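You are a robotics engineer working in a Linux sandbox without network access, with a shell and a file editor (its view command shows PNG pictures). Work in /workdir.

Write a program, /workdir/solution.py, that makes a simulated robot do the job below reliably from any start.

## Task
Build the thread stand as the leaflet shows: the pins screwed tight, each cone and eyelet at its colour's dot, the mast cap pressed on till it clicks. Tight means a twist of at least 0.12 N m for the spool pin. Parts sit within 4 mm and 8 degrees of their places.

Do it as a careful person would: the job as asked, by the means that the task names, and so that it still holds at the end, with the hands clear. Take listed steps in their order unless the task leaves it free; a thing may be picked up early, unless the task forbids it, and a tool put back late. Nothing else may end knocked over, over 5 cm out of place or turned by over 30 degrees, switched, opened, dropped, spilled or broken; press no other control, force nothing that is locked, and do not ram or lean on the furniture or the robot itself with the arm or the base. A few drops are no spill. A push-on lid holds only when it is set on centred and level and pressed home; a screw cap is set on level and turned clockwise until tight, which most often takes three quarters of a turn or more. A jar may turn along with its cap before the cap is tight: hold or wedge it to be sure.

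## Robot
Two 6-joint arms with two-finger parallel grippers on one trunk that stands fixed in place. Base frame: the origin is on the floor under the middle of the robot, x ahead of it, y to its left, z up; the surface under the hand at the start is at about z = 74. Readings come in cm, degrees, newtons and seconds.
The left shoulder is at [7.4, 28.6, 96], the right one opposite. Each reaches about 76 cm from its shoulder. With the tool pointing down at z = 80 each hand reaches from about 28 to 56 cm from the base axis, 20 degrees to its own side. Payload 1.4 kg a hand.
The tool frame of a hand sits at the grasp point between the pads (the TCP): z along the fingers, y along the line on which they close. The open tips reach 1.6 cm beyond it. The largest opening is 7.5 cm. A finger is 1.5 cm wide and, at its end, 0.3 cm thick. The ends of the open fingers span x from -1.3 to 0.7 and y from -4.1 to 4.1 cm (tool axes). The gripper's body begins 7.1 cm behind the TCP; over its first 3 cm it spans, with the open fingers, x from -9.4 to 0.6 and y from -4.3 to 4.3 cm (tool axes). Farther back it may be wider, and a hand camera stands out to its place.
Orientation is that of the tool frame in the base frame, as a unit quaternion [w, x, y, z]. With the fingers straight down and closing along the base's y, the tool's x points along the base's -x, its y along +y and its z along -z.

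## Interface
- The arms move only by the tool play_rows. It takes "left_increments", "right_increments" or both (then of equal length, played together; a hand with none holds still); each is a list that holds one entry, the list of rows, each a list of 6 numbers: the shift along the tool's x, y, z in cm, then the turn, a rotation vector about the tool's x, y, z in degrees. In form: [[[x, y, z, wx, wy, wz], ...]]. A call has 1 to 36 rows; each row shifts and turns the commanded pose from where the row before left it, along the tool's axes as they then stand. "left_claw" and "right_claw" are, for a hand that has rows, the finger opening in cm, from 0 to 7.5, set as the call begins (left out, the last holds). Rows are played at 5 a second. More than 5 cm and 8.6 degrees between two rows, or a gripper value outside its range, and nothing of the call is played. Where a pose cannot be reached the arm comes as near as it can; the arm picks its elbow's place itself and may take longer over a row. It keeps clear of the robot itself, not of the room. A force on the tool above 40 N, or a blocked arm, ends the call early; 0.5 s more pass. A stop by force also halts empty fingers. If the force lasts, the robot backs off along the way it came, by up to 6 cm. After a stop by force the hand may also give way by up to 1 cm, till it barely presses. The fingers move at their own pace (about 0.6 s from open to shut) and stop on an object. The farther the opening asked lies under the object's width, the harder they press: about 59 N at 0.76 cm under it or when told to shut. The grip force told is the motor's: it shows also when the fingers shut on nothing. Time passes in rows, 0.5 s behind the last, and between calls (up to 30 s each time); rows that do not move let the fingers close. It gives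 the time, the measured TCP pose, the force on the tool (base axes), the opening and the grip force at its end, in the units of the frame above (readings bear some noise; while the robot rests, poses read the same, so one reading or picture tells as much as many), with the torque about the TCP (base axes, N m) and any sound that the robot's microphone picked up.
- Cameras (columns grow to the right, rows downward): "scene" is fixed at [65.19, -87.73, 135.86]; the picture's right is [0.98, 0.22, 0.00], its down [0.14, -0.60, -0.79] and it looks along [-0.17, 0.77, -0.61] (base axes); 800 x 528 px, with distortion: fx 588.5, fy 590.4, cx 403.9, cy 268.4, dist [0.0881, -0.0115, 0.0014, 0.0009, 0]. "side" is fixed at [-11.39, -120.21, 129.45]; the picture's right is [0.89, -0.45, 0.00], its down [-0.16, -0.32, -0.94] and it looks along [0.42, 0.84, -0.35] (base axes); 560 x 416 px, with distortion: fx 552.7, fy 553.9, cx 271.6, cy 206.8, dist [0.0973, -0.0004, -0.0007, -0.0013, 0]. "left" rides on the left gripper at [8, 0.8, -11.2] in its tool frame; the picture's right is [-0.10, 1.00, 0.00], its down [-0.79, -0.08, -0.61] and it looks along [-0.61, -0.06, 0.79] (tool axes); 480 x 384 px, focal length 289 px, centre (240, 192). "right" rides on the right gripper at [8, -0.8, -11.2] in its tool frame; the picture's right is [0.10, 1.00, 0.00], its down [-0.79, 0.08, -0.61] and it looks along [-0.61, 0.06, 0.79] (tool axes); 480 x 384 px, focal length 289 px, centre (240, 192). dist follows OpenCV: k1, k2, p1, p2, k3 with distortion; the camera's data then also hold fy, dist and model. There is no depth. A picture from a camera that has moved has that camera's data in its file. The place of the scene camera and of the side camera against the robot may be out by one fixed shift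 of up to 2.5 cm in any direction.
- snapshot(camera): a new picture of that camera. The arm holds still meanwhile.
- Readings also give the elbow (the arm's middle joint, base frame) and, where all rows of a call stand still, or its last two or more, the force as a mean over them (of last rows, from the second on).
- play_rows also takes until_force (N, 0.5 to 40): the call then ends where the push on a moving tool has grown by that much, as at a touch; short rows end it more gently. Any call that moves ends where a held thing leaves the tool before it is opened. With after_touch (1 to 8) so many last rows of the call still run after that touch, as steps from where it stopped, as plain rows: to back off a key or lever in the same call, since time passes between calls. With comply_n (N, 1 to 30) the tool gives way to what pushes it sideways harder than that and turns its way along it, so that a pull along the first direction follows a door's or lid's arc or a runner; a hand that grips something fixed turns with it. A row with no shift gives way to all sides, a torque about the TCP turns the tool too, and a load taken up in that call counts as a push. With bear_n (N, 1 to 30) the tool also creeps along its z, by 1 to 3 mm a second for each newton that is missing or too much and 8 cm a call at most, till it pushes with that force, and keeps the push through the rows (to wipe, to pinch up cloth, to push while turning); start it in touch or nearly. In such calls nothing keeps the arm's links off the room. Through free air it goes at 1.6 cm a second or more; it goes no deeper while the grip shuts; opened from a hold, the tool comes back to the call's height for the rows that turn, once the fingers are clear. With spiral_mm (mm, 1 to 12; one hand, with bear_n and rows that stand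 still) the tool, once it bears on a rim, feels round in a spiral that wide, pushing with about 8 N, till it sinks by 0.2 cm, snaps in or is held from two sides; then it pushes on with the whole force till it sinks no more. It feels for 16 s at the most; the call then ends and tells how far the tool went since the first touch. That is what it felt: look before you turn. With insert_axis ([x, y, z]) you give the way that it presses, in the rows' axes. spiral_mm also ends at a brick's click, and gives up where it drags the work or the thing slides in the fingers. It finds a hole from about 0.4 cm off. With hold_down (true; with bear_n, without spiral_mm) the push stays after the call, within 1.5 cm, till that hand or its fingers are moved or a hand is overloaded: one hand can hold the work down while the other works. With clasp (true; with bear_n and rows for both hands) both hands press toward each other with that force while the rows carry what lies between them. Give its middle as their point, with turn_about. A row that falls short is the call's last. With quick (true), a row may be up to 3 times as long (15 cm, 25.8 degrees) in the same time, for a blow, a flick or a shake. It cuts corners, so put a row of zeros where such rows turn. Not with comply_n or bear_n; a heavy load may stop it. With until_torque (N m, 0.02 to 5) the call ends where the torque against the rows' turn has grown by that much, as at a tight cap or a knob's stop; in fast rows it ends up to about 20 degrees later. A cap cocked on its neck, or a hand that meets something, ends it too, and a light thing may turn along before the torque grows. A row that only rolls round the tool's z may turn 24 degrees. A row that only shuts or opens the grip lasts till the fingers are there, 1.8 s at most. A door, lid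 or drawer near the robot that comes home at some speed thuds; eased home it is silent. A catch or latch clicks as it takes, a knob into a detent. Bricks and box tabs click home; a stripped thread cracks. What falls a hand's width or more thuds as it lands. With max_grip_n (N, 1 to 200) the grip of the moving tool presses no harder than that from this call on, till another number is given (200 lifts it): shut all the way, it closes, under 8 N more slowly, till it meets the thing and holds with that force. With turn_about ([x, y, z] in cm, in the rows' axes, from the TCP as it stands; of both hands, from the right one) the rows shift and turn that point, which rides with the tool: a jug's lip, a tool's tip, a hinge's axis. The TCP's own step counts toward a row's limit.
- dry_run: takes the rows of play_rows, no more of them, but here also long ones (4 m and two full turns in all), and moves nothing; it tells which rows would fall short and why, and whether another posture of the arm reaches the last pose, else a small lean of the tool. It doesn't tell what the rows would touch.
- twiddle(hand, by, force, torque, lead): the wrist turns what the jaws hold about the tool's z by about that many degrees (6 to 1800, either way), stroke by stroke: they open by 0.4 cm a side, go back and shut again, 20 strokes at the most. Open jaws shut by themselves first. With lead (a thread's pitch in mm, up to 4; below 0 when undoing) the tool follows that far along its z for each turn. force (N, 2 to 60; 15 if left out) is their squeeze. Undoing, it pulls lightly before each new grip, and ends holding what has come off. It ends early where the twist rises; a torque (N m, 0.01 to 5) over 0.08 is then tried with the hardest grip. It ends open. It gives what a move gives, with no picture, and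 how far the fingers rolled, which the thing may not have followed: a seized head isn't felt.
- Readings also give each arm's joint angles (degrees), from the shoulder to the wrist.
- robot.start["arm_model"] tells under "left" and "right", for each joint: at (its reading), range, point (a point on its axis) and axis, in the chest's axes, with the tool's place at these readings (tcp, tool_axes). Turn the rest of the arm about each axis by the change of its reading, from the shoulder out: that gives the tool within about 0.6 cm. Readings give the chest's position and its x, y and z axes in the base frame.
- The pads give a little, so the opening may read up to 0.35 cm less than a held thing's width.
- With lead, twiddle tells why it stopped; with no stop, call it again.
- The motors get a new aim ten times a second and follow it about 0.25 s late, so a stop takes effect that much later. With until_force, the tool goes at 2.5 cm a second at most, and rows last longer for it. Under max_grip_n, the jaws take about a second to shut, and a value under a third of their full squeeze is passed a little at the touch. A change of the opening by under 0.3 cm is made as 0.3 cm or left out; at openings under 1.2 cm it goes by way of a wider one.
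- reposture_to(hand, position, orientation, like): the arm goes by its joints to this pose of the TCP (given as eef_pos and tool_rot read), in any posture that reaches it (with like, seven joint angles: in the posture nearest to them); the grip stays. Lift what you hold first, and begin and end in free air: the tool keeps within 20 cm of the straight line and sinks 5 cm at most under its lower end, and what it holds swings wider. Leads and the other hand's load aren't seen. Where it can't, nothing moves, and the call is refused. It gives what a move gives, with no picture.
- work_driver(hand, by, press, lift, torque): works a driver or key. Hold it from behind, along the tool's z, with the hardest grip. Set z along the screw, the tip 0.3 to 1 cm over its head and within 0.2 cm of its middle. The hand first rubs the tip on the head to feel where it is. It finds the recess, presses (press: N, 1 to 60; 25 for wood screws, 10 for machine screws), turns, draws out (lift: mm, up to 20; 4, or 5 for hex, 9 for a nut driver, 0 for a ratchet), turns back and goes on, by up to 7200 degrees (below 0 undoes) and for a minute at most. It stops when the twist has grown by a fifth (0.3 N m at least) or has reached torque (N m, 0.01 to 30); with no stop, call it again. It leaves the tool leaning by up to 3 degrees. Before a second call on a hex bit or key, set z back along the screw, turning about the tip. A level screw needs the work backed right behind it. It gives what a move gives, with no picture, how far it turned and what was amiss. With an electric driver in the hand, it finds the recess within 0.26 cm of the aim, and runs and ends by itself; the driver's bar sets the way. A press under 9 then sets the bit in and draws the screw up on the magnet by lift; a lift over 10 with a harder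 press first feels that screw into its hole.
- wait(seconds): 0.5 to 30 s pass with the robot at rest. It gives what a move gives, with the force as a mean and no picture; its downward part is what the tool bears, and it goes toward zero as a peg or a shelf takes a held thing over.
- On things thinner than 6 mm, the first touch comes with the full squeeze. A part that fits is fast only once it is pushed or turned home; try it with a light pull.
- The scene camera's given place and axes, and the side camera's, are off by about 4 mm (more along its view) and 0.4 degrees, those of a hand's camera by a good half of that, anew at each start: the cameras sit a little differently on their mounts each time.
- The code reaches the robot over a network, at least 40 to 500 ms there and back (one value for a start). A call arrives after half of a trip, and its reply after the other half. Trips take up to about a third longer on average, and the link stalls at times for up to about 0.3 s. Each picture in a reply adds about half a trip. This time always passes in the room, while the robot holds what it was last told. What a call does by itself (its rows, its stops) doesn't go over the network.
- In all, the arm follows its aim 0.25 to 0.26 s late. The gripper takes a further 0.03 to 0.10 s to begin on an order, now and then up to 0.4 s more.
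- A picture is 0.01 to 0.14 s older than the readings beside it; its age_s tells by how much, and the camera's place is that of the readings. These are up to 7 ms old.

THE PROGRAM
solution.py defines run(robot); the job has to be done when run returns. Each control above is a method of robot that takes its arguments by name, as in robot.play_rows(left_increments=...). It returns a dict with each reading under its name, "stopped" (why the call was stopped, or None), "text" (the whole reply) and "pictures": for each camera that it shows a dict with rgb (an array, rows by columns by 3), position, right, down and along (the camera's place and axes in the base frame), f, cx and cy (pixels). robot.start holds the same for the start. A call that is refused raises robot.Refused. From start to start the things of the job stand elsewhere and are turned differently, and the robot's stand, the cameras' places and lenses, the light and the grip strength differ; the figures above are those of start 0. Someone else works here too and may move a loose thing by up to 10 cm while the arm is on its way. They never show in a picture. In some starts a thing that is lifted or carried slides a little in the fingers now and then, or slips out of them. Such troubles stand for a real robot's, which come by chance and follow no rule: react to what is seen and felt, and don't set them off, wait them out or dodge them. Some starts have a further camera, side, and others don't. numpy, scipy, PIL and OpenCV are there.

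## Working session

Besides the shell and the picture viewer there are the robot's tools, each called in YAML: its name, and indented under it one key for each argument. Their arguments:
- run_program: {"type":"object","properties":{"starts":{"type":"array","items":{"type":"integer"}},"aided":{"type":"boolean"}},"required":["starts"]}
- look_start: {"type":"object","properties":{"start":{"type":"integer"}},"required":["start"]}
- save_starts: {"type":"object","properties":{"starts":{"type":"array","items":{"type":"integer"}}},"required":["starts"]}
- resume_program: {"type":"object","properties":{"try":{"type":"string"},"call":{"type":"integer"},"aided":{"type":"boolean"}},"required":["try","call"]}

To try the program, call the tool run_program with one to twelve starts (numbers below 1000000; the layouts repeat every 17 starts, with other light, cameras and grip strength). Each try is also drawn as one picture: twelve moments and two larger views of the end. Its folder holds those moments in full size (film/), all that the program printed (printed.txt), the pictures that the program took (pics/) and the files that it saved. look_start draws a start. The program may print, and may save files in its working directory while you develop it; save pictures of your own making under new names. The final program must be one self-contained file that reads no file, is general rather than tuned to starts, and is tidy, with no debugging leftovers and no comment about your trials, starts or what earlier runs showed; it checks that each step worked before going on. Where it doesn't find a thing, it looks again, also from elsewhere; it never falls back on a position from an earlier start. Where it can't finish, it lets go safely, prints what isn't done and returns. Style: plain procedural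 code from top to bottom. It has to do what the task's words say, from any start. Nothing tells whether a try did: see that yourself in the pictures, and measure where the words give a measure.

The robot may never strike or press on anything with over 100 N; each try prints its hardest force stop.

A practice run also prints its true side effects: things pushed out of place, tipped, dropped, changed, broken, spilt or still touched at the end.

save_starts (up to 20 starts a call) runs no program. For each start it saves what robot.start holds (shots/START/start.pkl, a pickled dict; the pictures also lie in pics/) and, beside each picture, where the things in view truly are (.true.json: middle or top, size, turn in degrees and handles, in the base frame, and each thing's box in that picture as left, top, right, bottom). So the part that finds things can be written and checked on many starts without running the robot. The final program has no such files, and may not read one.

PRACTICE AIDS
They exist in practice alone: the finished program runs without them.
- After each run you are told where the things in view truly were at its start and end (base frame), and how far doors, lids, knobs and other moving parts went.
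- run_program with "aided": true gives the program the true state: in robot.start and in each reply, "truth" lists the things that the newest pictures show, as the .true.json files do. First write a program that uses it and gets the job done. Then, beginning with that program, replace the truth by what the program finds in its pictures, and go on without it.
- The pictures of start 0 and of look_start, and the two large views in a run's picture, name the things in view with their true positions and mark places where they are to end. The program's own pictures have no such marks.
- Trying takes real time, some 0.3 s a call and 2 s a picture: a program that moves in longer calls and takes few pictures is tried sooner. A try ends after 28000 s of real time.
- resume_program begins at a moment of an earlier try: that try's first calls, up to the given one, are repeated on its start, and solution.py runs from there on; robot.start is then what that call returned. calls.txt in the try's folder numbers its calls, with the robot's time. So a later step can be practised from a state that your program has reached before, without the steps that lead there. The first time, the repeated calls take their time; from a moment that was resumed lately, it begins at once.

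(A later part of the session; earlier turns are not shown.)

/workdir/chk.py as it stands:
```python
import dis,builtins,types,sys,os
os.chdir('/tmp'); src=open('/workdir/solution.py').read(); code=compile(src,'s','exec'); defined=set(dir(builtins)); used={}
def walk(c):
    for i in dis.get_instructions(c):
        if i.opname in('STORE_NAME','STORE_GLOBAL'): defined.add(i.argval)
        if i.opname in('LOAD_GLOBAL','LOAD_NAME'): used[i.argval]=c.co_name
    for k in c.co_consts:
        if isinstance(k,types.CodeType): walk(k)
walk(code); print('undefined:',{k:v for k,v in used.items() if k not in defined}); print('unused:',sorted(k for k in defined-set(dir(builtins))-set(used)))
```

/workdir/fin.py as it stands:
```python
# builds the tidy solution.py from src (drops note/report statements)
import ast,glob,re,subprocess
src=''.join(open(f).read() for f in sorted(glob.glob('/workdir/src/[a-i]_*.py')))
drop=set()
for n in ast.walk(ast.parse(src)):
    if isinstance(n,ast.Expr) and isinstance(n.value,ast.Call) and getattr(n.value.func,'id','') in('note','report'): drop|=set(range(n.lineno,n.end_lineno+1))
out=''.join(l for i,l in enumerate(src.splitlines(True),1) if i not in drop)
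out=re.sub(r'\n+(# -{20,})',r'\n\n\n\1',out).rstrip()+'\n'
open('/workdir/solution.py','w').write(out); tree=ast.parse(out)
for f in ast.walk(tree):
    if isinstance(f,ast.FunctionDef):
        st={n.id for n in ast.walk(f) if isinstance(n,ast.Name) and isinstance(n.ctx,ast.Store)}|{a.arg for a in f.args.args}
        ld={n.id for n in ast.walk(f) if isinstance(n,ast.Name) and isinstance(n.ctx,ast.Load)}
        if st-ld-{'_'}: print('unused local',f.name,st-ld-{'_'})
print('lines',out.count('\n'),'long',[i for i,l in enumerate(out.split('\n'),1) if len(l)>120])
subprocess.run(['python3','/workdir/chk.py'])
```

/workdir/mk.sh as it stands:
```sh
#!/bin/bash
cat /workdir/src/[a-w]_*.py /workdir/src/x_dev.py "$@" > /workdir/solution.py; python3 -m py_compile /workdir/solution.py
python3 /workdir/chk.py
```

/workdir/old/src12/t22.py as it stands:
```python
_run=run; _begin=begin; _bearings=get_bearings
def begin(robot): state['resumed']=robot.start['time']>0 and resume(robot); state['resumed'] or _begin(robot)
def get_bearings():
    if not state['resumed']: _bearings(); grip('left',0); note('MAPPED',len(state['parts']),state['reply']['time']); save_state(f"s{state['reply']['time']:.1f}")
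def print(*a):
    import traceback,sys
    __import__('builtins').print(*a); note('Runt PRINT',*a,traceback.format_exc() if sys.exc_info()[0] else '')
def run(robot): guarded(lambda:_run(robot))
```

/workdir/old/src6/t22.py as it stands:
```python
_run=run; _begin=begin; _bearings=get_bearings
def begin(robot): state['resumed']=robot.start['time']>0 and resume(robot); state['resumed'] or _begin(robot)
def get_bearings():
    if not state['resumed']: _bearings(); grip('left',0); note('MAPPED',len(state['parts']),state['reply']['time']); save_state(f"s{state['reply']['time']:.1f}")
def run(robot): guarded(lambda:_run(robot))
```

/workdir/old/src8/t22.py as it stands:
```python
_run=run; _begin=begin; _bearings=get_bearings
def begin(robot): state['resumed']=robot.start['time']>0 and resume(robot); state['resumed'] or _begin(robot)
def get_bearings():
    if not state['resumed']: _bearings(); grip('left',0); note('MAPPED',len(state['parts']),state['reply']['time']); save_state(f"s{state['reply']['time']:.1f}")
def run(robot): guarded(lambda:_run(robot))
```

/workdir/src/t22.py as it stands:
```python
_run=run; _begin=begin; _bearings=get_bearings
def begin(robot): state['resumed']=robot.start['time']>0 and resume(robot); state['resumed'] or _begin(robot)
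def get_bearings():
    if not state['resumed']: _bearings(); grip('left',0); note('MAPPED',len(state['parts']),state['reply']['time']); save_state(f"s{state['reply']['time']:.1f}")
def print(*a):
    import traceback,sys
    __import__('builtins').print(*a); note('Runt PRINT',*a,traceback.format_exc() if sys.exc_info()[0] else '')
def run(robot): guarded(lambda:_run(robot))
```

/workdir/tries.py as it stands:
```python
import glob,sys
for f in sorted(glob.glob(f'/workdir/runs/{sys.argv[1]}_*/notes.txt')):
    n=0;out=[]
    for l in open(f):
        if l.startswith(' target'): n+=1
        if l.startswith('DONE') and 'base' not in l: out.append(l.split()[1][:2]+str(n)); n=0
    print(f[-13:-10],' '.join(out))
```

```bash
cd /workdir && cp -r src old/src13 && python3 fin.py && ./mk.sh src/t22.py
```

```text
undefined: {}
unused: ['run']
lines 2153 long []
undefined: {}
unused: []
```

run_program:
  starts: [168,169,170,171,172,173,174,175]

```text
start 168: the program ran to its end; ended at 1810 s after 1001 calls; force stops 0; side effects: none; picture: runs/061_start168/film.png
truly, at the start (base frame, cm): thread stand base middle [47.2, 0.0, 76.2], turned -91.0 degrees; cone holder middle [61.5, -10.2, 76.2], turned -152.0 degrees; thread cone middle [57.4, -45.2, 79.5], turned 27.0 degrees; cone holder middle [28.7, 16.1, 76.2], turned 18.0 degrees; thread cone middle [45.6, -37.9, 79.5], turned -11.0 degrees; cone holder middle [42.3, 48.1, 76.2], turned 10.0 degrees; thread cone middle [72.4, -28.5, 79.5], turned 56.0 degrees; cone holder middle [54.6, 32.9, 76.2], turned 2.0 degrees; thread cone middle [41.5, -23.0, 79.5], turned 24.0 degrees; mast tube middle [33.2, -34.0, 81.0], turned -119.0 degrees; mast extension middle [30.2, -39.6, 81.1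], turned -119.0 degrees; thread guide middle [31.7, -1.7, 74.7], turned -63.0 degrees; spool pin middle [49.5, 21.3, 74.7], turned 157.0 degrees; spool pin middle [38.9, 22.5, 74.7], turned -146.0 degrees; spool pin middle [29.5, 22.9, 78.0], turned -109.0 degrees; spool pin middle [37.4, 31.0, 74.7], turned 50.0 degrees
truly, at the end (base frame, cm): thread stand base middle [49.4, -0.8, 76.2], turned -81.0 degrees; cone holder middle [50.5, -12.7, 79.2], turned -157.0 degrees; thread cone middle [46.8, 10.9, 82.8], turned 66.0 degrees; cone holder middle [49.2, -4.8, 79.2], turned -17.0 degrees; thread cone middle [47.9, 3.0, 82.8], turned 106.0 degrees; cone holder middle [46.8, 10.9, 79.2], turned -43.0 degrees; thread cone middle [49.1, -4.8, 82.8], turned 82.0 degrees; cone holder middle [47.9, 3.0, 79.2], turned -19.0 degrees; thread cone middle [50.5, -12.6, 82.8], turned 30.0 degrees; mast tube middle [53.7, -0.1, 81.8], turned -81.0 degrees; mast extension middle [53.7, -0.1, 92.0], turned 99.0 degrees; thread guide middle [53.3, -0.1, 96.8], turned -82.0 degrees; spool pin middle [46.7, 11.0, 79.6], turned 57.0 degrees; spool pin middle [50.4, -12.7, 79.6], turned -175.0 degrees; spool pin middle [49.2, -4.8, 79.6], turned -139.0 degrees; spool pin middle [48.0, 3.1, 79.6], turned 160.0 degrees
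The thread stand is built.

start 169: the program ran to its end; ended at 2021 s after 930 calls; force stops 0; side effects: none; picture: runs/061_start169/film.png
truly, at the start (base frame, cm): thread stand base middle [45.5, -16.2, 76.2], turned -106.0 degrees; cone holder middle [48.7, 20.3, 76.2], turned 12.0 degrees; thread cone middle [66.2, -56.2, 79.5], turned 21.0 degrees; cone holder middle [62.3, 3.5, 76.2], turned 123.0 degrees; thread cone middle [49.3, -49.6, 79.5], turned -11.0 degrees; cone holder middle [49.8, 8.5, 76.2], turned 8.0 degrees; thread cone middle [61.3, -34.9, 79.5], turned -92.0 degrees; cone holder middle [40.4, 34.7, 76.2], turned 117.0 degrees; thread cone middle [42.2, -40.4, 79.5], turned 112.0 degrees; mast tube middle [33.6, -48.9, 81.0], turned -92.0 degrees; mast extension middle [33.5, -55.2, 81.1], turned -92.0 degrees; thread guide middle [25.9, -25.8, 74.7], turned -93.0 degrees; spool pin middle [28.5, -1.3, 74.7], turned 68.0 degrees; spool pin middle [31.7, 8.5, 74.7], turned -41.0 degrees; spool pin middle [39.1, 14.9, 74.7], turned 53.0 degrees; spool pin middle [28.5, 17.9, 74.7], turned -23.0 degrees
truly, at the end (base frame, cm): thread stand base middle [45.5, -16.2, 76.2], turned -106.0 degrees; cone holder middle [48.0, -4.4, 79.2], turned -19.0 degrees; thread cone middle [48.1, -4.4, 82.8], turned 96.0 degrees; cone holder middle [43.7, -19.8, 79.2], turned 106.0 degrees; thread cone middle [45.9, -12.1, 82.8], turned 21.0 degrees; cone holder middle [45.9, -12.1, 79.2], turned -6.0 degrees; thread cone middle [43.8, -19.8, 82.8], turned -75.0 degrees; cone holder middle [41.6, -27.5, 79.2], turned 58.0 degrees; thread cone middle [41.6, -27.5, 82.8], turned 125.0 degrees; mast tube middle [49.7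, -17.4, 81.8], turned 74.0 degrees; mast extension middle [49.8, -17.4, 92.0], turned 74.0 degrees; thread guide middle [49.4, -17.3, 96.8], turned -106.0 degrees; spool pin middle [45.8, -12.1, 79.6], turned 54.0 degrees; spool pin middle [48.0, -4.4, 79.6], turned -127.0 degrees; spool pin middle [41.5, -27.6, 79.6], turned 95.0 degrees; mast cap middle [49.8, -17.4, 98.5], turned 101.0 degrees
The thread stand is built.

start 170: the program ran to its end; ended at 2021 s after 1059 calls; force stops 0; side effects: none; picture: runs/061_start170/film.png
truly, at the start (base frame, cm): thread stand base middle [58.2, -10.9, 76.2], turned 71.0 degrees; cone holder middle [37.8, 31.8, 76.2], turned -94.0 degrees; thread cone middle [60.1, -53.2, 79.5], turned 54.0 degrees; cone holder middle [32.2, 10.8, 76.2], turned -100.0 degrees; thread cone middle [46.3, -50.6, 79.5], turned 136.0 degrees; cone holder middle [48.8, 24.2, 76.2], turned 138.0 degrees; thread cone middle [61.6, -34.1, 79.5], turned -16.0 degrees; cone holder middle [35.9, 0.9, 76.2], turned -5.0 degrees; thread cone middle [57.5, -42.8, 79.5], turned -113.0 degrees; mast tube middle [35.7, -39.7, 81.0], turned -91.0 degrees; mast extension middle [35.6, -46.1, 81.1], turned -91.0 degrees; thread guide middle [35.0, -18.6, 74.7], turned -98.0 degrees; spool pin middle [42.5, -7.6, 74.7], turned 118.0 degrees; spool pin middle [41.0, 14.3, 74.7], turned 31.0 degrees; spool pin middle [52.2, 12.7, 74.7], turned 92.0 degrees; spool pin middle [35.7, 22.8, 74.7], turned -118.0 degrees
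truly, at the end (base frame, cm): thread stand base middle [52.4, -12.1, 76.2], turned 77.0 degrees; cone holder middle [55.8, -0.5, 79.2], turned -126.0 degrees; thread cone middle [50.6, -24.0, 82.8], turned 87.0 degrees; cone holder middle [52.3, -16.2, 79.2], turned -144.0 degrees; thread cone middle [52.3, -16.2, 82.8], turned 154.0 degrees; cone holder middle [54.1, -8.3, 79.2], turned 94.0 degrees; thread cone middle [54.2, -8.3, 82.8], turned 2.0 degrees; cone holder middle [50.6, -24.0, 79.2], turned -47.0 degrees; thread cone middle [55.9, -0.4, 82.8], turned -65.0 degrees; mast tube middle [48.0, -11.1, 81.8], turned 78.0 degrees; mast extension middle [48.1, -11.1, 92.0], turned 77.0 degrees; thread guide middle [48.5, -11.2, 96.8], turned 77.0 degrees; spool pin middle [55.8, -0.5, 79.6], turned 110.0 degrees; spool pin middle [50.5, -23.9, 79.6], turned 127.0 degrees; spool pin middle [54.0, -8.3, 79.6], turned 69.0 degrees; spool pin middle [52.3, -16.1, 79.6], turned 105.0 degrees
The thread stand is built.

start 171: the program ran to its end; ended at 2657 s after 1324 calls; force stops 0; side effects: none; picture: runs/061_start171/film.png
truly, at the start (base frame, cm): thread stand base middle [58.3, -14.3, 76.2], turned 103.0 degrees; cone holder middle [50.9, 23.1, 76.2], turned 5.0 degrees; thread cone middle [57.3, -62.2, 79.5], turned 98.0 degrees; cone holder middle [32.5, -0.3, 76.2], turned 16.0 degrees; thread cone middle [41.9, -55.0, 79.5], turned -34.0 degrees; cone holder middle [43.1, 18.2, 76.2], turned 3.0 degrees; thread cone middle [58.8, -38.1, 79.5], turned -119.0 degrees; cone holder middle [71.9, 12.1, 76.2], turned 89.0 degrees; thread cone middle [49.4, -43.6, 79.5], turned -57.0 degrees; mast tube middle [39.1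, -36.1, 81.0], turned -106.0 degrees; mast extension middle [37.4, -42.3, 81.1], turned -106.0 degrees; thread guide middle [39.4, -15.5, 74.7], turned -90.0 degrees; spool pin middle [41.1, 4.2, 74.7], turned -113.0 degrees; spool pin middle [36.4, 9.5, 74.7], turned -52.0 degrees; spool pin middle [31.9, 15.4, 74.7], turned -20.0 degrees; spool pin middle [37.0, 29.3, 74.7], turned 168.0 degrees
truly, at the end (base frame, cm): thread stand base middle [57.9, -14.3, 76.2], turned 104.0 degrees; cone holder middle [57.6, -10.2, 79.2], turned -4.0 degrees; thread cone middle [61.5, -25.8, 82.8], turned 128.0 degrees; cone holder middle [61.5, -25.7, 79.2], turned -33.0 degrees; thread cone middle [59.5, -17.9, 82.8], turned 2.0 degrees; cone holder middle [59.6, -18.0, 79.2], turned -69.0 degrees; thread cone middle [57.6, -10.1, 82.8], turned -104.0 degrees; cone holder middle [55.7, -2.4, 79.2], turned 75.0 degrees; thread cone middle [55.7, -2.3, 82.8], turned -8.0 degrees; mast tube middle [53.6, -15.3, 81.9], turned -76.0 degrees; mast extension middle [53.6, -15.3, 92.0], turned -77.0 degrees; thread guide middle [54.0, -15.3, 96.8], turned 103.0 degrees; spool pin middle [57.7, -10.2, 79.6], turned 160.0 degrees; spool pin middle [55.7, -2.4, 79.6], turned -93.0 degrees; spool pin middle [61.5, -25.7, 79.6], turned 117.0 degrees; spool pin middle [59.6, -18.0, 79.6], turned 51.0 degrees
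The thread stand is built.

start 172: the program ran to its end; ended at 1849 s after 1057 calls; force stops 0; side effects: none; picture: runs/061_start172/film.png
truly, at the start (base frame, cm): thread stand base middle [54.5, -8.5, 76.2], turned -81.0 degrees; cone holder middle [37.6, 20.9, 76.2], turned -60.0 degrees; thread cone middle [56.2, -45.7, 79.5], turned -140.0 degrees; cone holder middle [49.5, 21.2, 76.2], turned 3.0 degrees; thread cone middle [38.7, -42.9, 79.5], turned -98.0 degrees; cone holder middle [29.8, 39.0, 76.2], turned -5.0 degrees; thread cone middle [70.0, -34.8, 79.5], turned -19.0 degrees; cone holder middle [61.3, 23.7, 76.2], turned -102.0 degrees; thread cone middle [51.9, -31.7, 79.5], turned -40.0 degrees; mast tube middle [28.2, -38.6, 81.0], turned -73.0 degrees; mast extension middle [30.1, -44.7, 81.1], turned -73.0 degrees; thread guide middle [35.3, -8.7, 74.7], turned 87.0 degrees; spool pin middle [29.0, 10.4, 74.7], turned -53.0 degrees; spool pin middle [27.6, 20.8, 74.7], turned -168.0 degrees; spool pin middle [31.3, 32.2, 74.7], turned -175.0 degrees; spool pin middle [47.5, 43.0, 74.7], turned -74.0 degrees
truly, at the end (base frame, cm): thread stand base middle [54.1, -8.7, 76.2], turned -81.0 degrees; cone holder middle [52.7, -4.8, 79.2], turned -96.0 degrees; thread cone middle [51.5, 3.2, 82.8], turned -71.0 degrees; cone holder middle [51.4, 3.1, 79.2], turned -20.0 degrees; thread cone middle [52.8, -4.8, 82.8], turned -88.0 degrees; cone holder middle [55.3, -20.7, 79.2], turned -148.0 degrees; thread cone middle [54.1, -12.6, 82.8], turned 7.0 degrees; cone holder middle [54.0, -12.7, 79.2], turned -153.0 degrees; thread cone middle [55.4, -20.7, 82.8], turned -32.0 degrees; mast tube middle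 [58.4, -7.9, 81.8], turned -81.0 degrees; mast extension middle [58.4, -7.9, 92.0], turned -81.0 degrees; thread guide middle [58.0, -8.0, 96.8], turned -81.0 degrees; spool pin middle [54.0, -12.7, 79.6], turned 109.0 degrees; spool pin middle [51.4, 3.1, 79.6], turned -176.0 degrees; mast cap middle [58.4, -7.9, 98.5], turned -123.0 degrees; mast block middle [29.1, -41.6, 75.5], turned -73.0 degrees
The thread stand is built.

start 173: the program ran to its end; ended at 2165 s after 1253 calls; force stops 0; side effects: none; picture: runs/061_start173/film.png
truly, at the start (base frame, cm): thread stand base middle [65.5, -3.3, 76.2], turned -81.0 degrees; cone holder middle [36.9, 10.2, 76.2], turned -92.0 degrees; thread cone middle [70.6, -26.2, 79.5], turned -93.0 degrees; cone holder middle [49.4, 42.5, 76.2], turned -157.0 degrees; thread cone middle [61.5, -44.4, 79.5], turned 35.0 degrees; cone holder middle [63.6, 22.2, 76.2], turned -20.0 degrees; thread cone middle [62.0, -27.0, 79.5], turned -86.0 degrees; cone holder middle [67.9, 41.0, 76.2], turned -46.0 degrees; thread cone middle [50.5, -17.3, 79.5], turned 61.0 degrees; mast tube middle [38.5, -24.7, 81.0], turned -80.0 degrees; mast extension middle [39.6, -31.0, 81.1], turned -80.0 degrees; thread guide middle [42.6, -1.0, 74.7], turned -90.0 degrees; spool pin middle [48.7, 11.8, 74.7], turned 137.0 degrees; spool pin middle [47.1, 20.1, 74.7], turned 37.0 degrees; spool pin middle [40.1, 21.3, 74.7], turned -77.0 degrees; spool pin middle [44.0, 33.1, 74.7], turned -45.0 degrees
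truly, at the end (base frame, cm): thread stand base middle [55.6, -8.5, 76.2], turned -78.0 degrees; cone holder middle [54.1, -4.8, 79.2], turned -108.0 degrees; thread cone middle [52.3, 3.0, 82.8], turned -67.0 degrees; cone holder middle [52.4, 3.1, 79.2], turned 150.0 degrees; thread cone middle [54.1, -4.9, 82.8], turned 76.0 degrees; cone holder middle [57.3, -20.5, 79.2], turned -71.0 degrees; thread cone middle [55.7, -12.8, 82.8], turned -76.0 degrees; cone holder middle [55.7, -12.7, 79.2], turned -108.0 degrees; thread cone middle [57.4, -20.6, 82.8], turned 61.0 degrees; mast tube middle [59.9, -7.6, 81.8], turned -78.0 degrees; mast extension middle [59.9, -7.6, 92.0], turned -78.0 degrees; thread guide middle [59.5, -7.7, 96.8], turned -78.0 degrees; spool pin middle [52.4, 3.0, 79.6], turned 132.0 degrees; spool pin middle [57.4, -20.4, 79.6], turned 108.0 degrees; spool pin middle [54.0, -4.8, 79.6], turned 170.0 degrees; spool pin middle [55.7, -12.6, 79.6], turned 158.0 degrees
The thread stand is built.

start 174: the program ran to its end; ended at 1883 s after 1027 calls; force stops 0; side effects: none; picture: runs/061_start174/film.png
truly, at the start (base frame, cm): thread stand base middle [52.1, 2.8, 76.2], turned -84.0 degrees; cone holder middle [53.5, 37.4, 76.2], turned 85.0 degrees; thread cone middle [65.6, -32.5, 79.5], turned 102.0 degrees; cone holder middle [37.8, 38.9, 76.2], turned -44.0 degrees; thread cone middle [44.5, -43.8, 79.5], turned -108.0 degrees; cone holder middle [57.2, 48.5, 76.2], turned -159.0 degrees; thread cone middle [61.5, -22.2, 79.5], turned -80.0 degrees; cone holder middle [63.3, 29.8, 76.2], turned 43.0 degrees; thread cone middle [52.6, -26.1, 79.5], turned 151.0 degrees; mast tube middle [35.9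, -31.4, 81.0], turned -90.0 degrees; mast extension middle [35.8, -37.8, 81.1], turned -90.0 degrees; thread guide middle [37.3, -13.6, 74.7], turned 86.0 degrees; spool pin middle [37.6, 19.1, 74.7], turned -91.0 degrees; spool pin middle [28.7, 22.0, 74.7], turned -131.0 degrees; spool pin middle [44.1, 29.3, 74.7], turned 31.0 degrees; spool pin middle [46.1, 43.6, 74.7], turned -97.0 degrees
truly, at the end (base frame, cm): thread stand base middle [51.4, 3.0, 76.2], turned -87.0 degrees; cone holder middle [50.4, 7.0, 79.2], turned 57.0 degrees; thread cone middle [49.9, 14.9, 82.8], turned 121.0 degrees; cone holder middle [50.0, 14.9, 79.2], turned -82.0 degrees; thread cone middle [50.5, 7.0, 82.8], turned -47.0 degrees; cone holder middle [50.8, -1.1, 79.2], turned 143.0 degrees; thread cone middle [50.9, -1.2, 82.8], turned -78.0 degrees; cone holder middle [51.3, -9.1, 79.2], turned -14.0 degrees; thread cone middle [51.4, -9.0, 82.8], turned -178.0 degrees; mast tube middle [55.8, 3.2, 81.8], turned -87.0 degrees; mast extension middle [55.7, 3.2, 92.0], turned -87.0 degrees; thread guide middle [55.3, 3.2, 96.8], turned -87.0 degrees; spool pin middle [50.8, -1.1, 79.6], turned 153.0 degrees; spool pin middle [49.9, 14.9, 79.6], turned 161.0 degrees; spool pin middle [51.3, -9.0, 79.6], turned 115.0 degrees; spool pin middle [50.3, 6.9, 79.6], turned 150.0 degrees
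The thread stand is built.

start 175: the program ran to its end; ended at 2077 s after 1005 calls; force stops 0; side effects: none; picture: runs/061_start175/film.png
truly, at the start (base frame, cm): thread stand base middle [56.0, -3.0, 76.2], turned -87.0 degrees; cone holder middle [42.8, 34.5, 76.2], turned -78.0 degrees; thread cone middle [73.6, -44.8, 79.5], turned 18.0 degrees; cone holder middle [53.2, 25.4, 76.2], turned 106.0 degrees; thread cone middle [60.1, -38.3, 79.5], turned 73.0 degrees; cone holder middle [69.4, 6.7, 76.2], turned -133.0 degrees; thread cone middle [61.0, -27.9, 79.5], turned 44.0 degrees; cone holder middle [67.5, 42.2, 76.2], turned -126.0 degrees; thread cone middle [48.0, -29.1, 79.5], turned 53.0 degrees; mast tube middle [37.6, -30.5, 81.0], turned -94.0 degrees; mast extension middle [37.2, -36.9, 81.1], turned -94.0 degrees; thread guide middle [39.8, -4.0, 74.7], turned -67.0 degrees; spool pin middle [40.6, 14.8, 74.7], turned 119.0 degrees; spool pin middle [44.1, 26.2, 78.0], turned -53.0 degrees; spool pin middle [38.3, 24.2, 74.7], turned 35.0 degrees; spool pin middle [51.2, 43.7, 74.7], turned 138.0 degrees
truly, at the end (base frame, cm): thread stand base middle [52.4, -5.1, 76.2], turned -86.0 degrees; cone holder middle [50.8, 6.8, 79.2], turned -111.0 degrees; thread cone middle [50.7, 6.7, 82.8], turned 52.0 degrees; cone holder middle [51.3, -1.2, 79.2], turned 66.0 degrees; thread cone middle [51.4, -1.2, 82.8], turned 122.0 degrees; cone holder middle [52.4, -17.2, 79.2], turned -143.0 degrees; thread cone middle [52.0, -9.2, 82.8], turned 60.0 degrees; cone holder middle [51.9, -9.2, 79.2], turned -166.0 degrees; thread cone middle [52.5, -17.1, 82.8], turned 87.0 degrees; mast tube middle [56.8,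 -4.8, 81.8], turned -86.0 degrees; mast extension middle [56.7, -4.8, 92.0], turned -86.0 degrees; thread guide middle [56.3, -4.8, 96.8], turned -86.0 degrees; spool pin middle [50.7, 6.8, 79.6], turned -142.0 degrees; spool pin middle [51.3, -1.2, 79.6], turned -36.0 degrees; spool pin middle [52.4, -17.2, 79.6], turned 121.0 degrees; spool pin middle [51.9, -9.2, 79.6], turned 136.0 degrees
The thread stand is built.
```

```bash
cd /workdir; cat sv.sh; for s in 168 169 170 171 172 173 174 175; do echo "== $s"; grep -E "DROPPED|MISSING|BLOCKED on|!!|stroke again|^aside|^pull|PRINT" runs/061_start$s/notes.txt | grep -v "snap\|click" | cut -c1-150 | head -14; done; python3 tries.py 061 | cut -c1-220 | head -20
```

```text
#!/bin/bash
# summary view: only the unusual lines. sv.sh RUN_startN
cat /workdir/runs/$1*/notes.txt | sed -E 's/ +/ /g; s/\[ /[/g; s/ \]/]/g; s/([ [-])0\./\1./g; s/np.float64//g; s/array//g' | awk '/^ felt/{n=length($0); print substr($0,1,32) " ... " substr($0,n-95); next} {print}' | grep -E "${G:-^(DONE|MAPPED|INJECT|spot|stand|aside|pull|DROP|stroke|Trace|Runt| !!| felt| pull)}" | cut -c1-${W:-150}
== 168
  !! 612.60 {'stopped': 'stopped in row 5 (left hand): the held thing left the tool; the commanded pose is now the measured one', 'stopped in row 5 (l
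stroke again left 10.00 85 -30 -145
Runt PRINT The thread stand is built. 
== 169
  !! 443.00 {'stopped': 'stopped in row 5 (left hand): the held thing left the tool; the commanded pose is now the measured one', 'stopped in row 5 (l
DROPPED pin [26.24 -4.63 86.54] F=[1 0 0] M=[0.0, -0.03, -0.02] w=0.0 g=0
Runt PRINT The thread stand is built. 
== 170
pull -0.34 right 3.25 [-5.15 -2.2  -0.  ] ['pin'] 3.10
aside pin 12.63 [42.6  -7.7  74.78] [60.31 15.19 75.25]
pull -2.34 right 3.25 [-5.15 -2.2  -0.  ] [] 3.10
Runt PRINT The thread stand is built. 
== 171
  !! 1073.70 {'stopped': 'stopped in row 2 (left hand): the held thing left the tool; the commanded pose is now the measured one', 'stopped in row 2 (
stroke again right 30.00 85 75 -5
  !! 1584.00 {'stopped': 'stopped in row 3 (right hand): the held thing left the tool; the commanded pose is now the measured one', 'stopped in row 3 
DROPPED pin [35.27 13.35 78.35] F=[-1 -1 -2] M=[0.01, -0.03, 0.0] w=0.5 g=31
Runt PRINT The thread stand is built. 
== 172
stroke again right 20.00 105 40 -50
  !! 732.80 {'stopped': 'stopped in row 3 (right hand): the held thing left the tool; the commanded pose is now the measured one', 'stopped in row 3 (
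DROPPED pin [ 44.15 -22.99  78.42] F=[-1  0 -2] M=[0.02, -0.03, -0.03] w=0.51 g=28
  !! 1575.40 {'stopped': 'stopped in row 5 (right hand): the held thing left the tool; the commanded pose is now the measured one', 'stopped in row 5 
DROPPED cone [ 37.95 -42.68  88.51] F=[-1 -1 -2] M=[-0.02, -0.04, 0.01] w=1.17 g=0
Runt PRINT The thread stand is built. 
== 173
pull 12.19 right 3.25 [-5.11 -4.78 -0.  ] ['cone', 'cone'] 9.50
aside cone 5.02 [ 61.91 -27.02  79.5 ] [ 48.5 -45.   74. ]
pull 10.19 right 3.25 [-5.11 -4.78 -0.  ] ['cone'] 9.50
aside cone 8.02 [ 70.48 -26.19  79.5 ] [53. 18. 74.]
pull 8.19 right 3.25 [-5.11 -4.78 -0.  ] [] 9.50
pull 1.57 right 3.25 [-4.64 -1.86 -0.  ] ['cone', 'pin'] 2.50
aside cone 5.64 [ 50.5  -17.24  79.5 ] [ 53. -36.  74.]
pull -0.43 right 3.25 [-4.64 -1.86 -0.  ] ['pin'] 2.50
aside pin 13.43 [48.83 11.78 74.78] [61.33 30.47 75.25]
pull -2.43 right 3.25 [-4.64 -1.86 -0.  ] [] 2.50
stroke again left 20.00 35 15 -75
Runt PRINT The thread stand is built. 
== 174
stroke again right 20.00 100 60 -30
Runt PRINT The thread stand is built. 
== 175
pull -1.16 right 3.25 [-2.76 -2.9  -0.  ] [] 1.50
Runt PRINT The thread stand is built. 
168 pi1 pi2 pi1 pi1 ho1 ho1 ho1 ho1 co1 co1 co1 co2 tu1 ex1 gu1 ca1
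169 pi1 pi1 pi1 pi1 ho1 ho1 ho1 ho1 co1 co1 co1 co1 tu1 ex2 gu1 ca3
170 pi1 pi1 pi1 pi1 ho1 ho1 ho1 ho1 co1 co1 co1 co1 tu1 ex1 gu1 ca1
171 pi1 pi3 pi1 pi1 ho2 ho1 ho6 ho1 co1 co1 co1 co1 tu1 ex1 gu1 ca1
172 pi2 pi1 pi1 pi2 ho1 ho1 ho1 ho1 co1 co1 co1 co0 co1 tu1 ex1 gu1 ca1
173 pi4 pi1 pi1 pi1 ho1 ho1 ho1 ho1 co1 co1 co1 co1 tu1 ex1 gu2 ca2
174 pi2 pi1 pi1 pi1 ho1 ho1 ho1 ho1 co1 co1 co1 co1 tu3 ex1 gu1 ca1
175 pi1 pi1 pi1 pi1 ho1 ho1 ho1 ho1 co1 co1 co1 co2 tu1 ex1 gu1 ca1
```

```bash
cd /workdir && ls | head -80 && cat fin.py | head -60
```

```text
__pycache__
chk.py
dev.py
e1.py
ed.py
f1.py
f10.py
f2.py
f3.py
f4.py
f5.py
f6.py
f7.py
f8.py
f9.py
fin.py
fv.sh
im.py
lay.py
lay2.py
m1.py
m2.py
mk.sh
mont.py
nv.sh
old
ov.py
p1.py
p10.py
p11.py
p12.py
p13.py
p14.py
p15.py
p16.py
p17.py
p18.py
p19.py
p2.py
p20.py
p21.py
p22.py
p3.py
p4.py
p5.py
p6.py
p7.py
p8.py
p9.py
pics
pm.py
q1.py
q10.py
q11.py
q12.py
q13.py
q14.py
q15.py
q16.py
q17.py
q18.py
q19.py
q2.py
q20.py
q21.py
q22.py
q23.py
q24.py
q25.py
q26.py
q27.py
q28.py
q29.py
q3.py
q30.py
q31.py
q32.py
q33.py
q34.py
# builds the tidy solution.py from src (drops note/report statements)
import ast,glob,re,subprocess
src=''.join(open(f).read() for f in sorted(glob.glob('/workdir/src/[a-i]_*.py')))
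drop=set()
for n in ast.walk(ast.parse(src)):
    if isinstance(n,ast.Expr) and isinstance(n.value,ast.Call) and getattr(n.value.func,'id','') in('note','report'): drop|=set(range(n.lineno,n.end_lineno+1))
out=''.join(l for i,l in enumerate(src.splitlines(True),1) if i not in drop)
out=re.sub(r'\n+(# -{20,})',r'\n\n\n\1',out).rstrip()+'\n'
open('/workdir/solution.py','w').write(out); tree=ast.parse(out)
for f in ast.walk(tree):
    if isinstance(f,ast.FunctionDef):
        st={n.id for n in ast.walk(f) if isinstance(n,ast.Name) and isinstance(n.ctx,ast.Store)}|{a.arg for a in f.args.args}
        ld={n.id for n in ast.walk(f) if isinstance(n,ast.Name) and isinstance(n.ctx,ast.Load)}
        if st-ld-{'_'}: print('unused local',f.name,st-ld-{'_'})
print('lines',out.count('\n'),'long',[i for i,l in enumerate(out.split('\n'),1) if len(l)>120])
subprocess.run(['python3','/workdir/chk.py'])
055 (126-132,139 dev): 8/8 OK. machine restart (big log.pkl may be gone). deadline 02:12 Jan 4
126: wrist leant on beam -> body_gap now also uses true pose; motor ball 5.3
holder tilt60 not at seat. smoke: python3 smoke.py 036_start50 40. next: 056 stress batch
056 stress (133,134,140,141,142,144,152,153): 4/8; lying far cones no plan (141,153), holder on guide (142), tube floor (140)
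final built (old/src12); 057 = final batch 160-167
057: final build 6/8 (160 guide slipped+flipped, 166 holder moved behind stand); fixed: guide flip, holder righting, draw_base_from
```

```bash
cd /workdir && wc -l src/*.py | head -60; diff -rq src old/src13 | head; ls runs 2>/dev/null | tail -10
```

```text
   188 src/a_kin.py
    76 src/b_move.py
   244 src/c_vis.py
   108 src/d_cal.py
   118 src/e_parts.py
   322 src/f_find.py
   251 src/g_plan.py
   739 src/h_do.py
   135 src/i_job.py
    11 src/t10.py
    13 src/t11.py
    11 src/t12.py
    14 src/t13.py
    13 src/t14.py
     5 src/t15.py
    16 src/t16.py
     6 src/t17.py
     6 src/t18.py
    28 src/t19.py
    27 src/t20.py
    17 src/t21.py
     8 src/t22.py
     8 src/t23.py
    40 src/t24.py
     9 src/t25.py
    17 src/t26.py
     7 src/t4.py
    32 src/t5.py
    28 src/t6.py
    22 src/t7.py
    31 src/t8.py
    19 src/t9.py
    23 src/tlib.py
    44 src/x_dev.py
  2636 total
059_start161
060_start161
061_start168
061_start169
061_start170
061_start171
061_start172
061_start173
061_start174
061_start175
```

```bash
cd /workdir && python3 fin.py && sed -n 1,30p solution.py && cat src/i_job.py
```

```text
undefined: {}
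unused: ['run']
lines 2153 long []
"""Builds the thread stand as the leaflet shows.

The hand cameras first calibrate both arms on the stand's base and map the loose parts. Then each
part is fetched, measured in the hand, lined up by sight, fitted by feel and checked in a picture.
"""
import cv2
import numpy as np
from scipy.optimize import least_squares, linear_sum_assignment
from scipy.spatial import cKDTree
from scipy.spatial.transform import Rotation

# Lengths are in cm, angles in degrees, poses are 4 x 4 matrices in the robot's base frame.
X, Y, Z = np.eye(3)
SIDE = {'left': 1, 'right': -1}
TABLE = 74.0
state = {}                      # the robot, its last reply, its calibration and the parts' places


# ---------------------------------------------------------------- poses

inv = np.linalg.inv


def rot(axis, degrees):
    x, y, z = axis
    K = np.array([[0, -z, y], [z, 0, -x], [-y, x, 0]])
    angle = np.radians(degrees)[..., None, None]
    return np.eye(3) + np.sin(angle) * K + (1 - np.cos(angle)) * (K @ K)




# ---------------------------------------------------------------- the job

def map_table(views):
    """Notes where the parts and the free table are, and what else stands in the way."""
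    coloured = table_coloured(views, state['base'])
    bare = bare_table(views, coloured & (GRID[..., 0] > 38) & (abs(GRID[..., 1]) < 48))
    parts = find_parts(views, state['base'], bare)
    for rack in [p for p in parts if p['kind'] == 'full_rack']:
        rack.update(kind='rack', racked=True)
        parts += [dict(kind=kind, pose=rack['pose'] @ T, racked=True) for kind, T in IN_RACK.items()]
    cones = [p for p in parts if p['kind'] == 'cone']
    shares = [[painted(best_views(views, centre(p), 4), 'cone', p['pose'], c) for c in COLOURS] for p in cones]
    for i, j in zip(*linear_sum_assignment(np.reshape(shares, (-1, 4)), maximize=True)):
        cones[i]['colour'] = COLOURS[j]
    state['parts'] = parts
    away = distance_map(points_of(parts))
    foreign = cv2.blur((~coloured & (away > 1.5)).astype(np.float32), (13, 13)) > .45
    state['bare'] = bare & ~foreign
    table = (state['bare'] | (away < 3) & spanned(bare)) & (GRID[..., 0] > min(centre(p)[0] for p in parts) - 2.5)
    disc = cv2.getStructuringElement(cv2.MORPH_ELLIPSE, (17, 17))          # bridges the edges of shadows
    state['table'] = (cv2.morphologyEx(table.astype(np.uint8), cv2.MORPH_CLOSE, disc, borderValue=0) > 0) & ~foreign
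    known = state['table'] | (away < 4.5) & ~foreign
    inside = cv2.distanceTransform((~known).astype(np.uint8), cv2.DIST_L2, 5) * CELL
    odd = (inside > 1) & (GRID[..., 0] > 55)
    state['strange'] = (GRID + np.minimum(1.6 * inside, 30)[..., None] * Z)[::2, ::2][odd[::2, ::2]]


def get_bearings():
    """Calibrates the arms on the base and maps the table."""
    fingers, views = {}, []
    for hand in SIDE:
        travel(hand, parking(hand))
        fingers[hand] = max((measure_fingers(hand) for _ in range(2)), key=lambda m: m[1])
    for shift in ((0, 0, 0), (5, -8, 0), (5, 8, 0)):
        views += [view for hand in SIDE for view in survey(hand, shift)]
        found = find_base(views)
        if found:
            break
    else:
        raise RuntimeError("the base can't be found")
    base, sightings = found[0], [found[1]]
    base = calibrate(fingers, sightings, bundle(fingers, sightings, base))
    views += [view for view, _ in sightings[1:]]
    for view in views:
        view['eye'] = true_camera(view['hand'], view['q'])
    sightings = [(view, measure_base(view, base, 1)) for view in views
                 if in_sight(view, [apply(base, SKINS['base'])]).mean() > .7]
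    state['base'] = dict(kind='base', pose=bundle(fingers, sightings, base), seat=np.eye(4))
    note('fingers', [round(m[1], 2) for m in fingers.values()], 'sightings', np.array([m[1] for _, m in sightings]))
    for view in views:
        view['eye'] = true_camera(view['hand'], view['q'])
    map_table(views)
    if len(state['parts']) < 2 + sum(map(len, SEATS.values())):
        map_table([view for hand in SIDE for view in survey(hand, (5, -8, 0))] + [view for view, _ in sightings])


def seek_missing():
    """Looks for each part that the leaflet names and the map lacks."""
    for kind, places in SEATS.items():
        for colour in COLOURS[:len(places)]:
            known = [p for p in state['parts'] if p['kind'] == kind and p.get('colour', colour) == colour]
            if len(known) < (1 if kind == 'cone' else len(places)):
                part = dict(kind=kind, pose=np.zeros((4, 4)), **dict(colour=colour) if kind == 'cone' else {})
                seek(part)
                state['parts'].append(part)


def built(kind, place):
    """The part of a kind that sits at a place on the base, if any."""
    return next((p for p in state['parts'] if p['kind'] == kind and 'seat' in p
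                 and norm((p['seat'][:3, 3] - place)[:2]) < 1), None)


def next_job():
    """The parts, their target and its place that the leaflet has next: the hardest stud, else the handiest part."""
    B = state['base']['pose']
    for kind, under in dict(pin=None, holder='pin', cone='pin', tube=None, extension='tube', guide='extension',
                            cap='extension').items():
        jobs = [([p for p in loose(kind) if p.get('colour', colour) == colour],
                 built(under, place) or state['base'], place)
                for colour, place in zip(COLOURS, SEATS[kind]) if not built(kind, place)]
        if kind == 'pin':
            jobs.sort(key=lambda job: best_stroke(B @ pose(job[2]))[0])
        if kind == 'cone':
            jobs.sort(key=lambda job: plan_move(job[0][0], B @ pose(job[2]), ENTRIES[kind][1])['cost'])
        if jobs:
            return jobs[0]


def build():
    """Fits the parts one by one, and looks after each whether all that is built still holds."""
    for _ in range(40):
        check_stand()
        if not built('tube', SOCKET):
            draw_base(1.5 if any(built('pin', place) for place in STUDS) else 0)
        job = next_job()
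        if not job:
            return
        put_on(*job)
        report(job[0][0])
    raise RuntimeError('a part would not go on or stay on')


def clear_hands():
    """Lays down or lets go of what a hand still holds, and takes the hand away from the work."""
    for part in [p for p in state['parts'] if 'held' in p]:
        if 'seat' not in part and not part.get('slack'):
            try:
                put_aside([part])
            except RuntimeError as trouble:
                print('Held up:', trouble)
        if 'held' in part:
            let_go(part, 8)
    if state['busy']:
        travel(state['busy'], parking(state['busy']))


def run(robot):
    begin(robot)
    for _ in range(3):
        try:
            find_stand() if 'table' in state else get_bearings()
            seek_missing()
            build()
            break
        except (RuntimeError, ValueError, LookupError, robot.Refused) as trouble:
            print('Held up:', trouble)
        finally:
            clear_hands()
    left = [f'{count} x {kind}' for kind, places in SEATS.items()
            if (count := sum(not built(kind, place) for place in places))]
    left += ['a pin is not felt to be tight'] * any(p.get('slack') for p in state['parts'])
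    print('Not done: ' + ', '.join(left) if left else 'The thread stand is built.')
```

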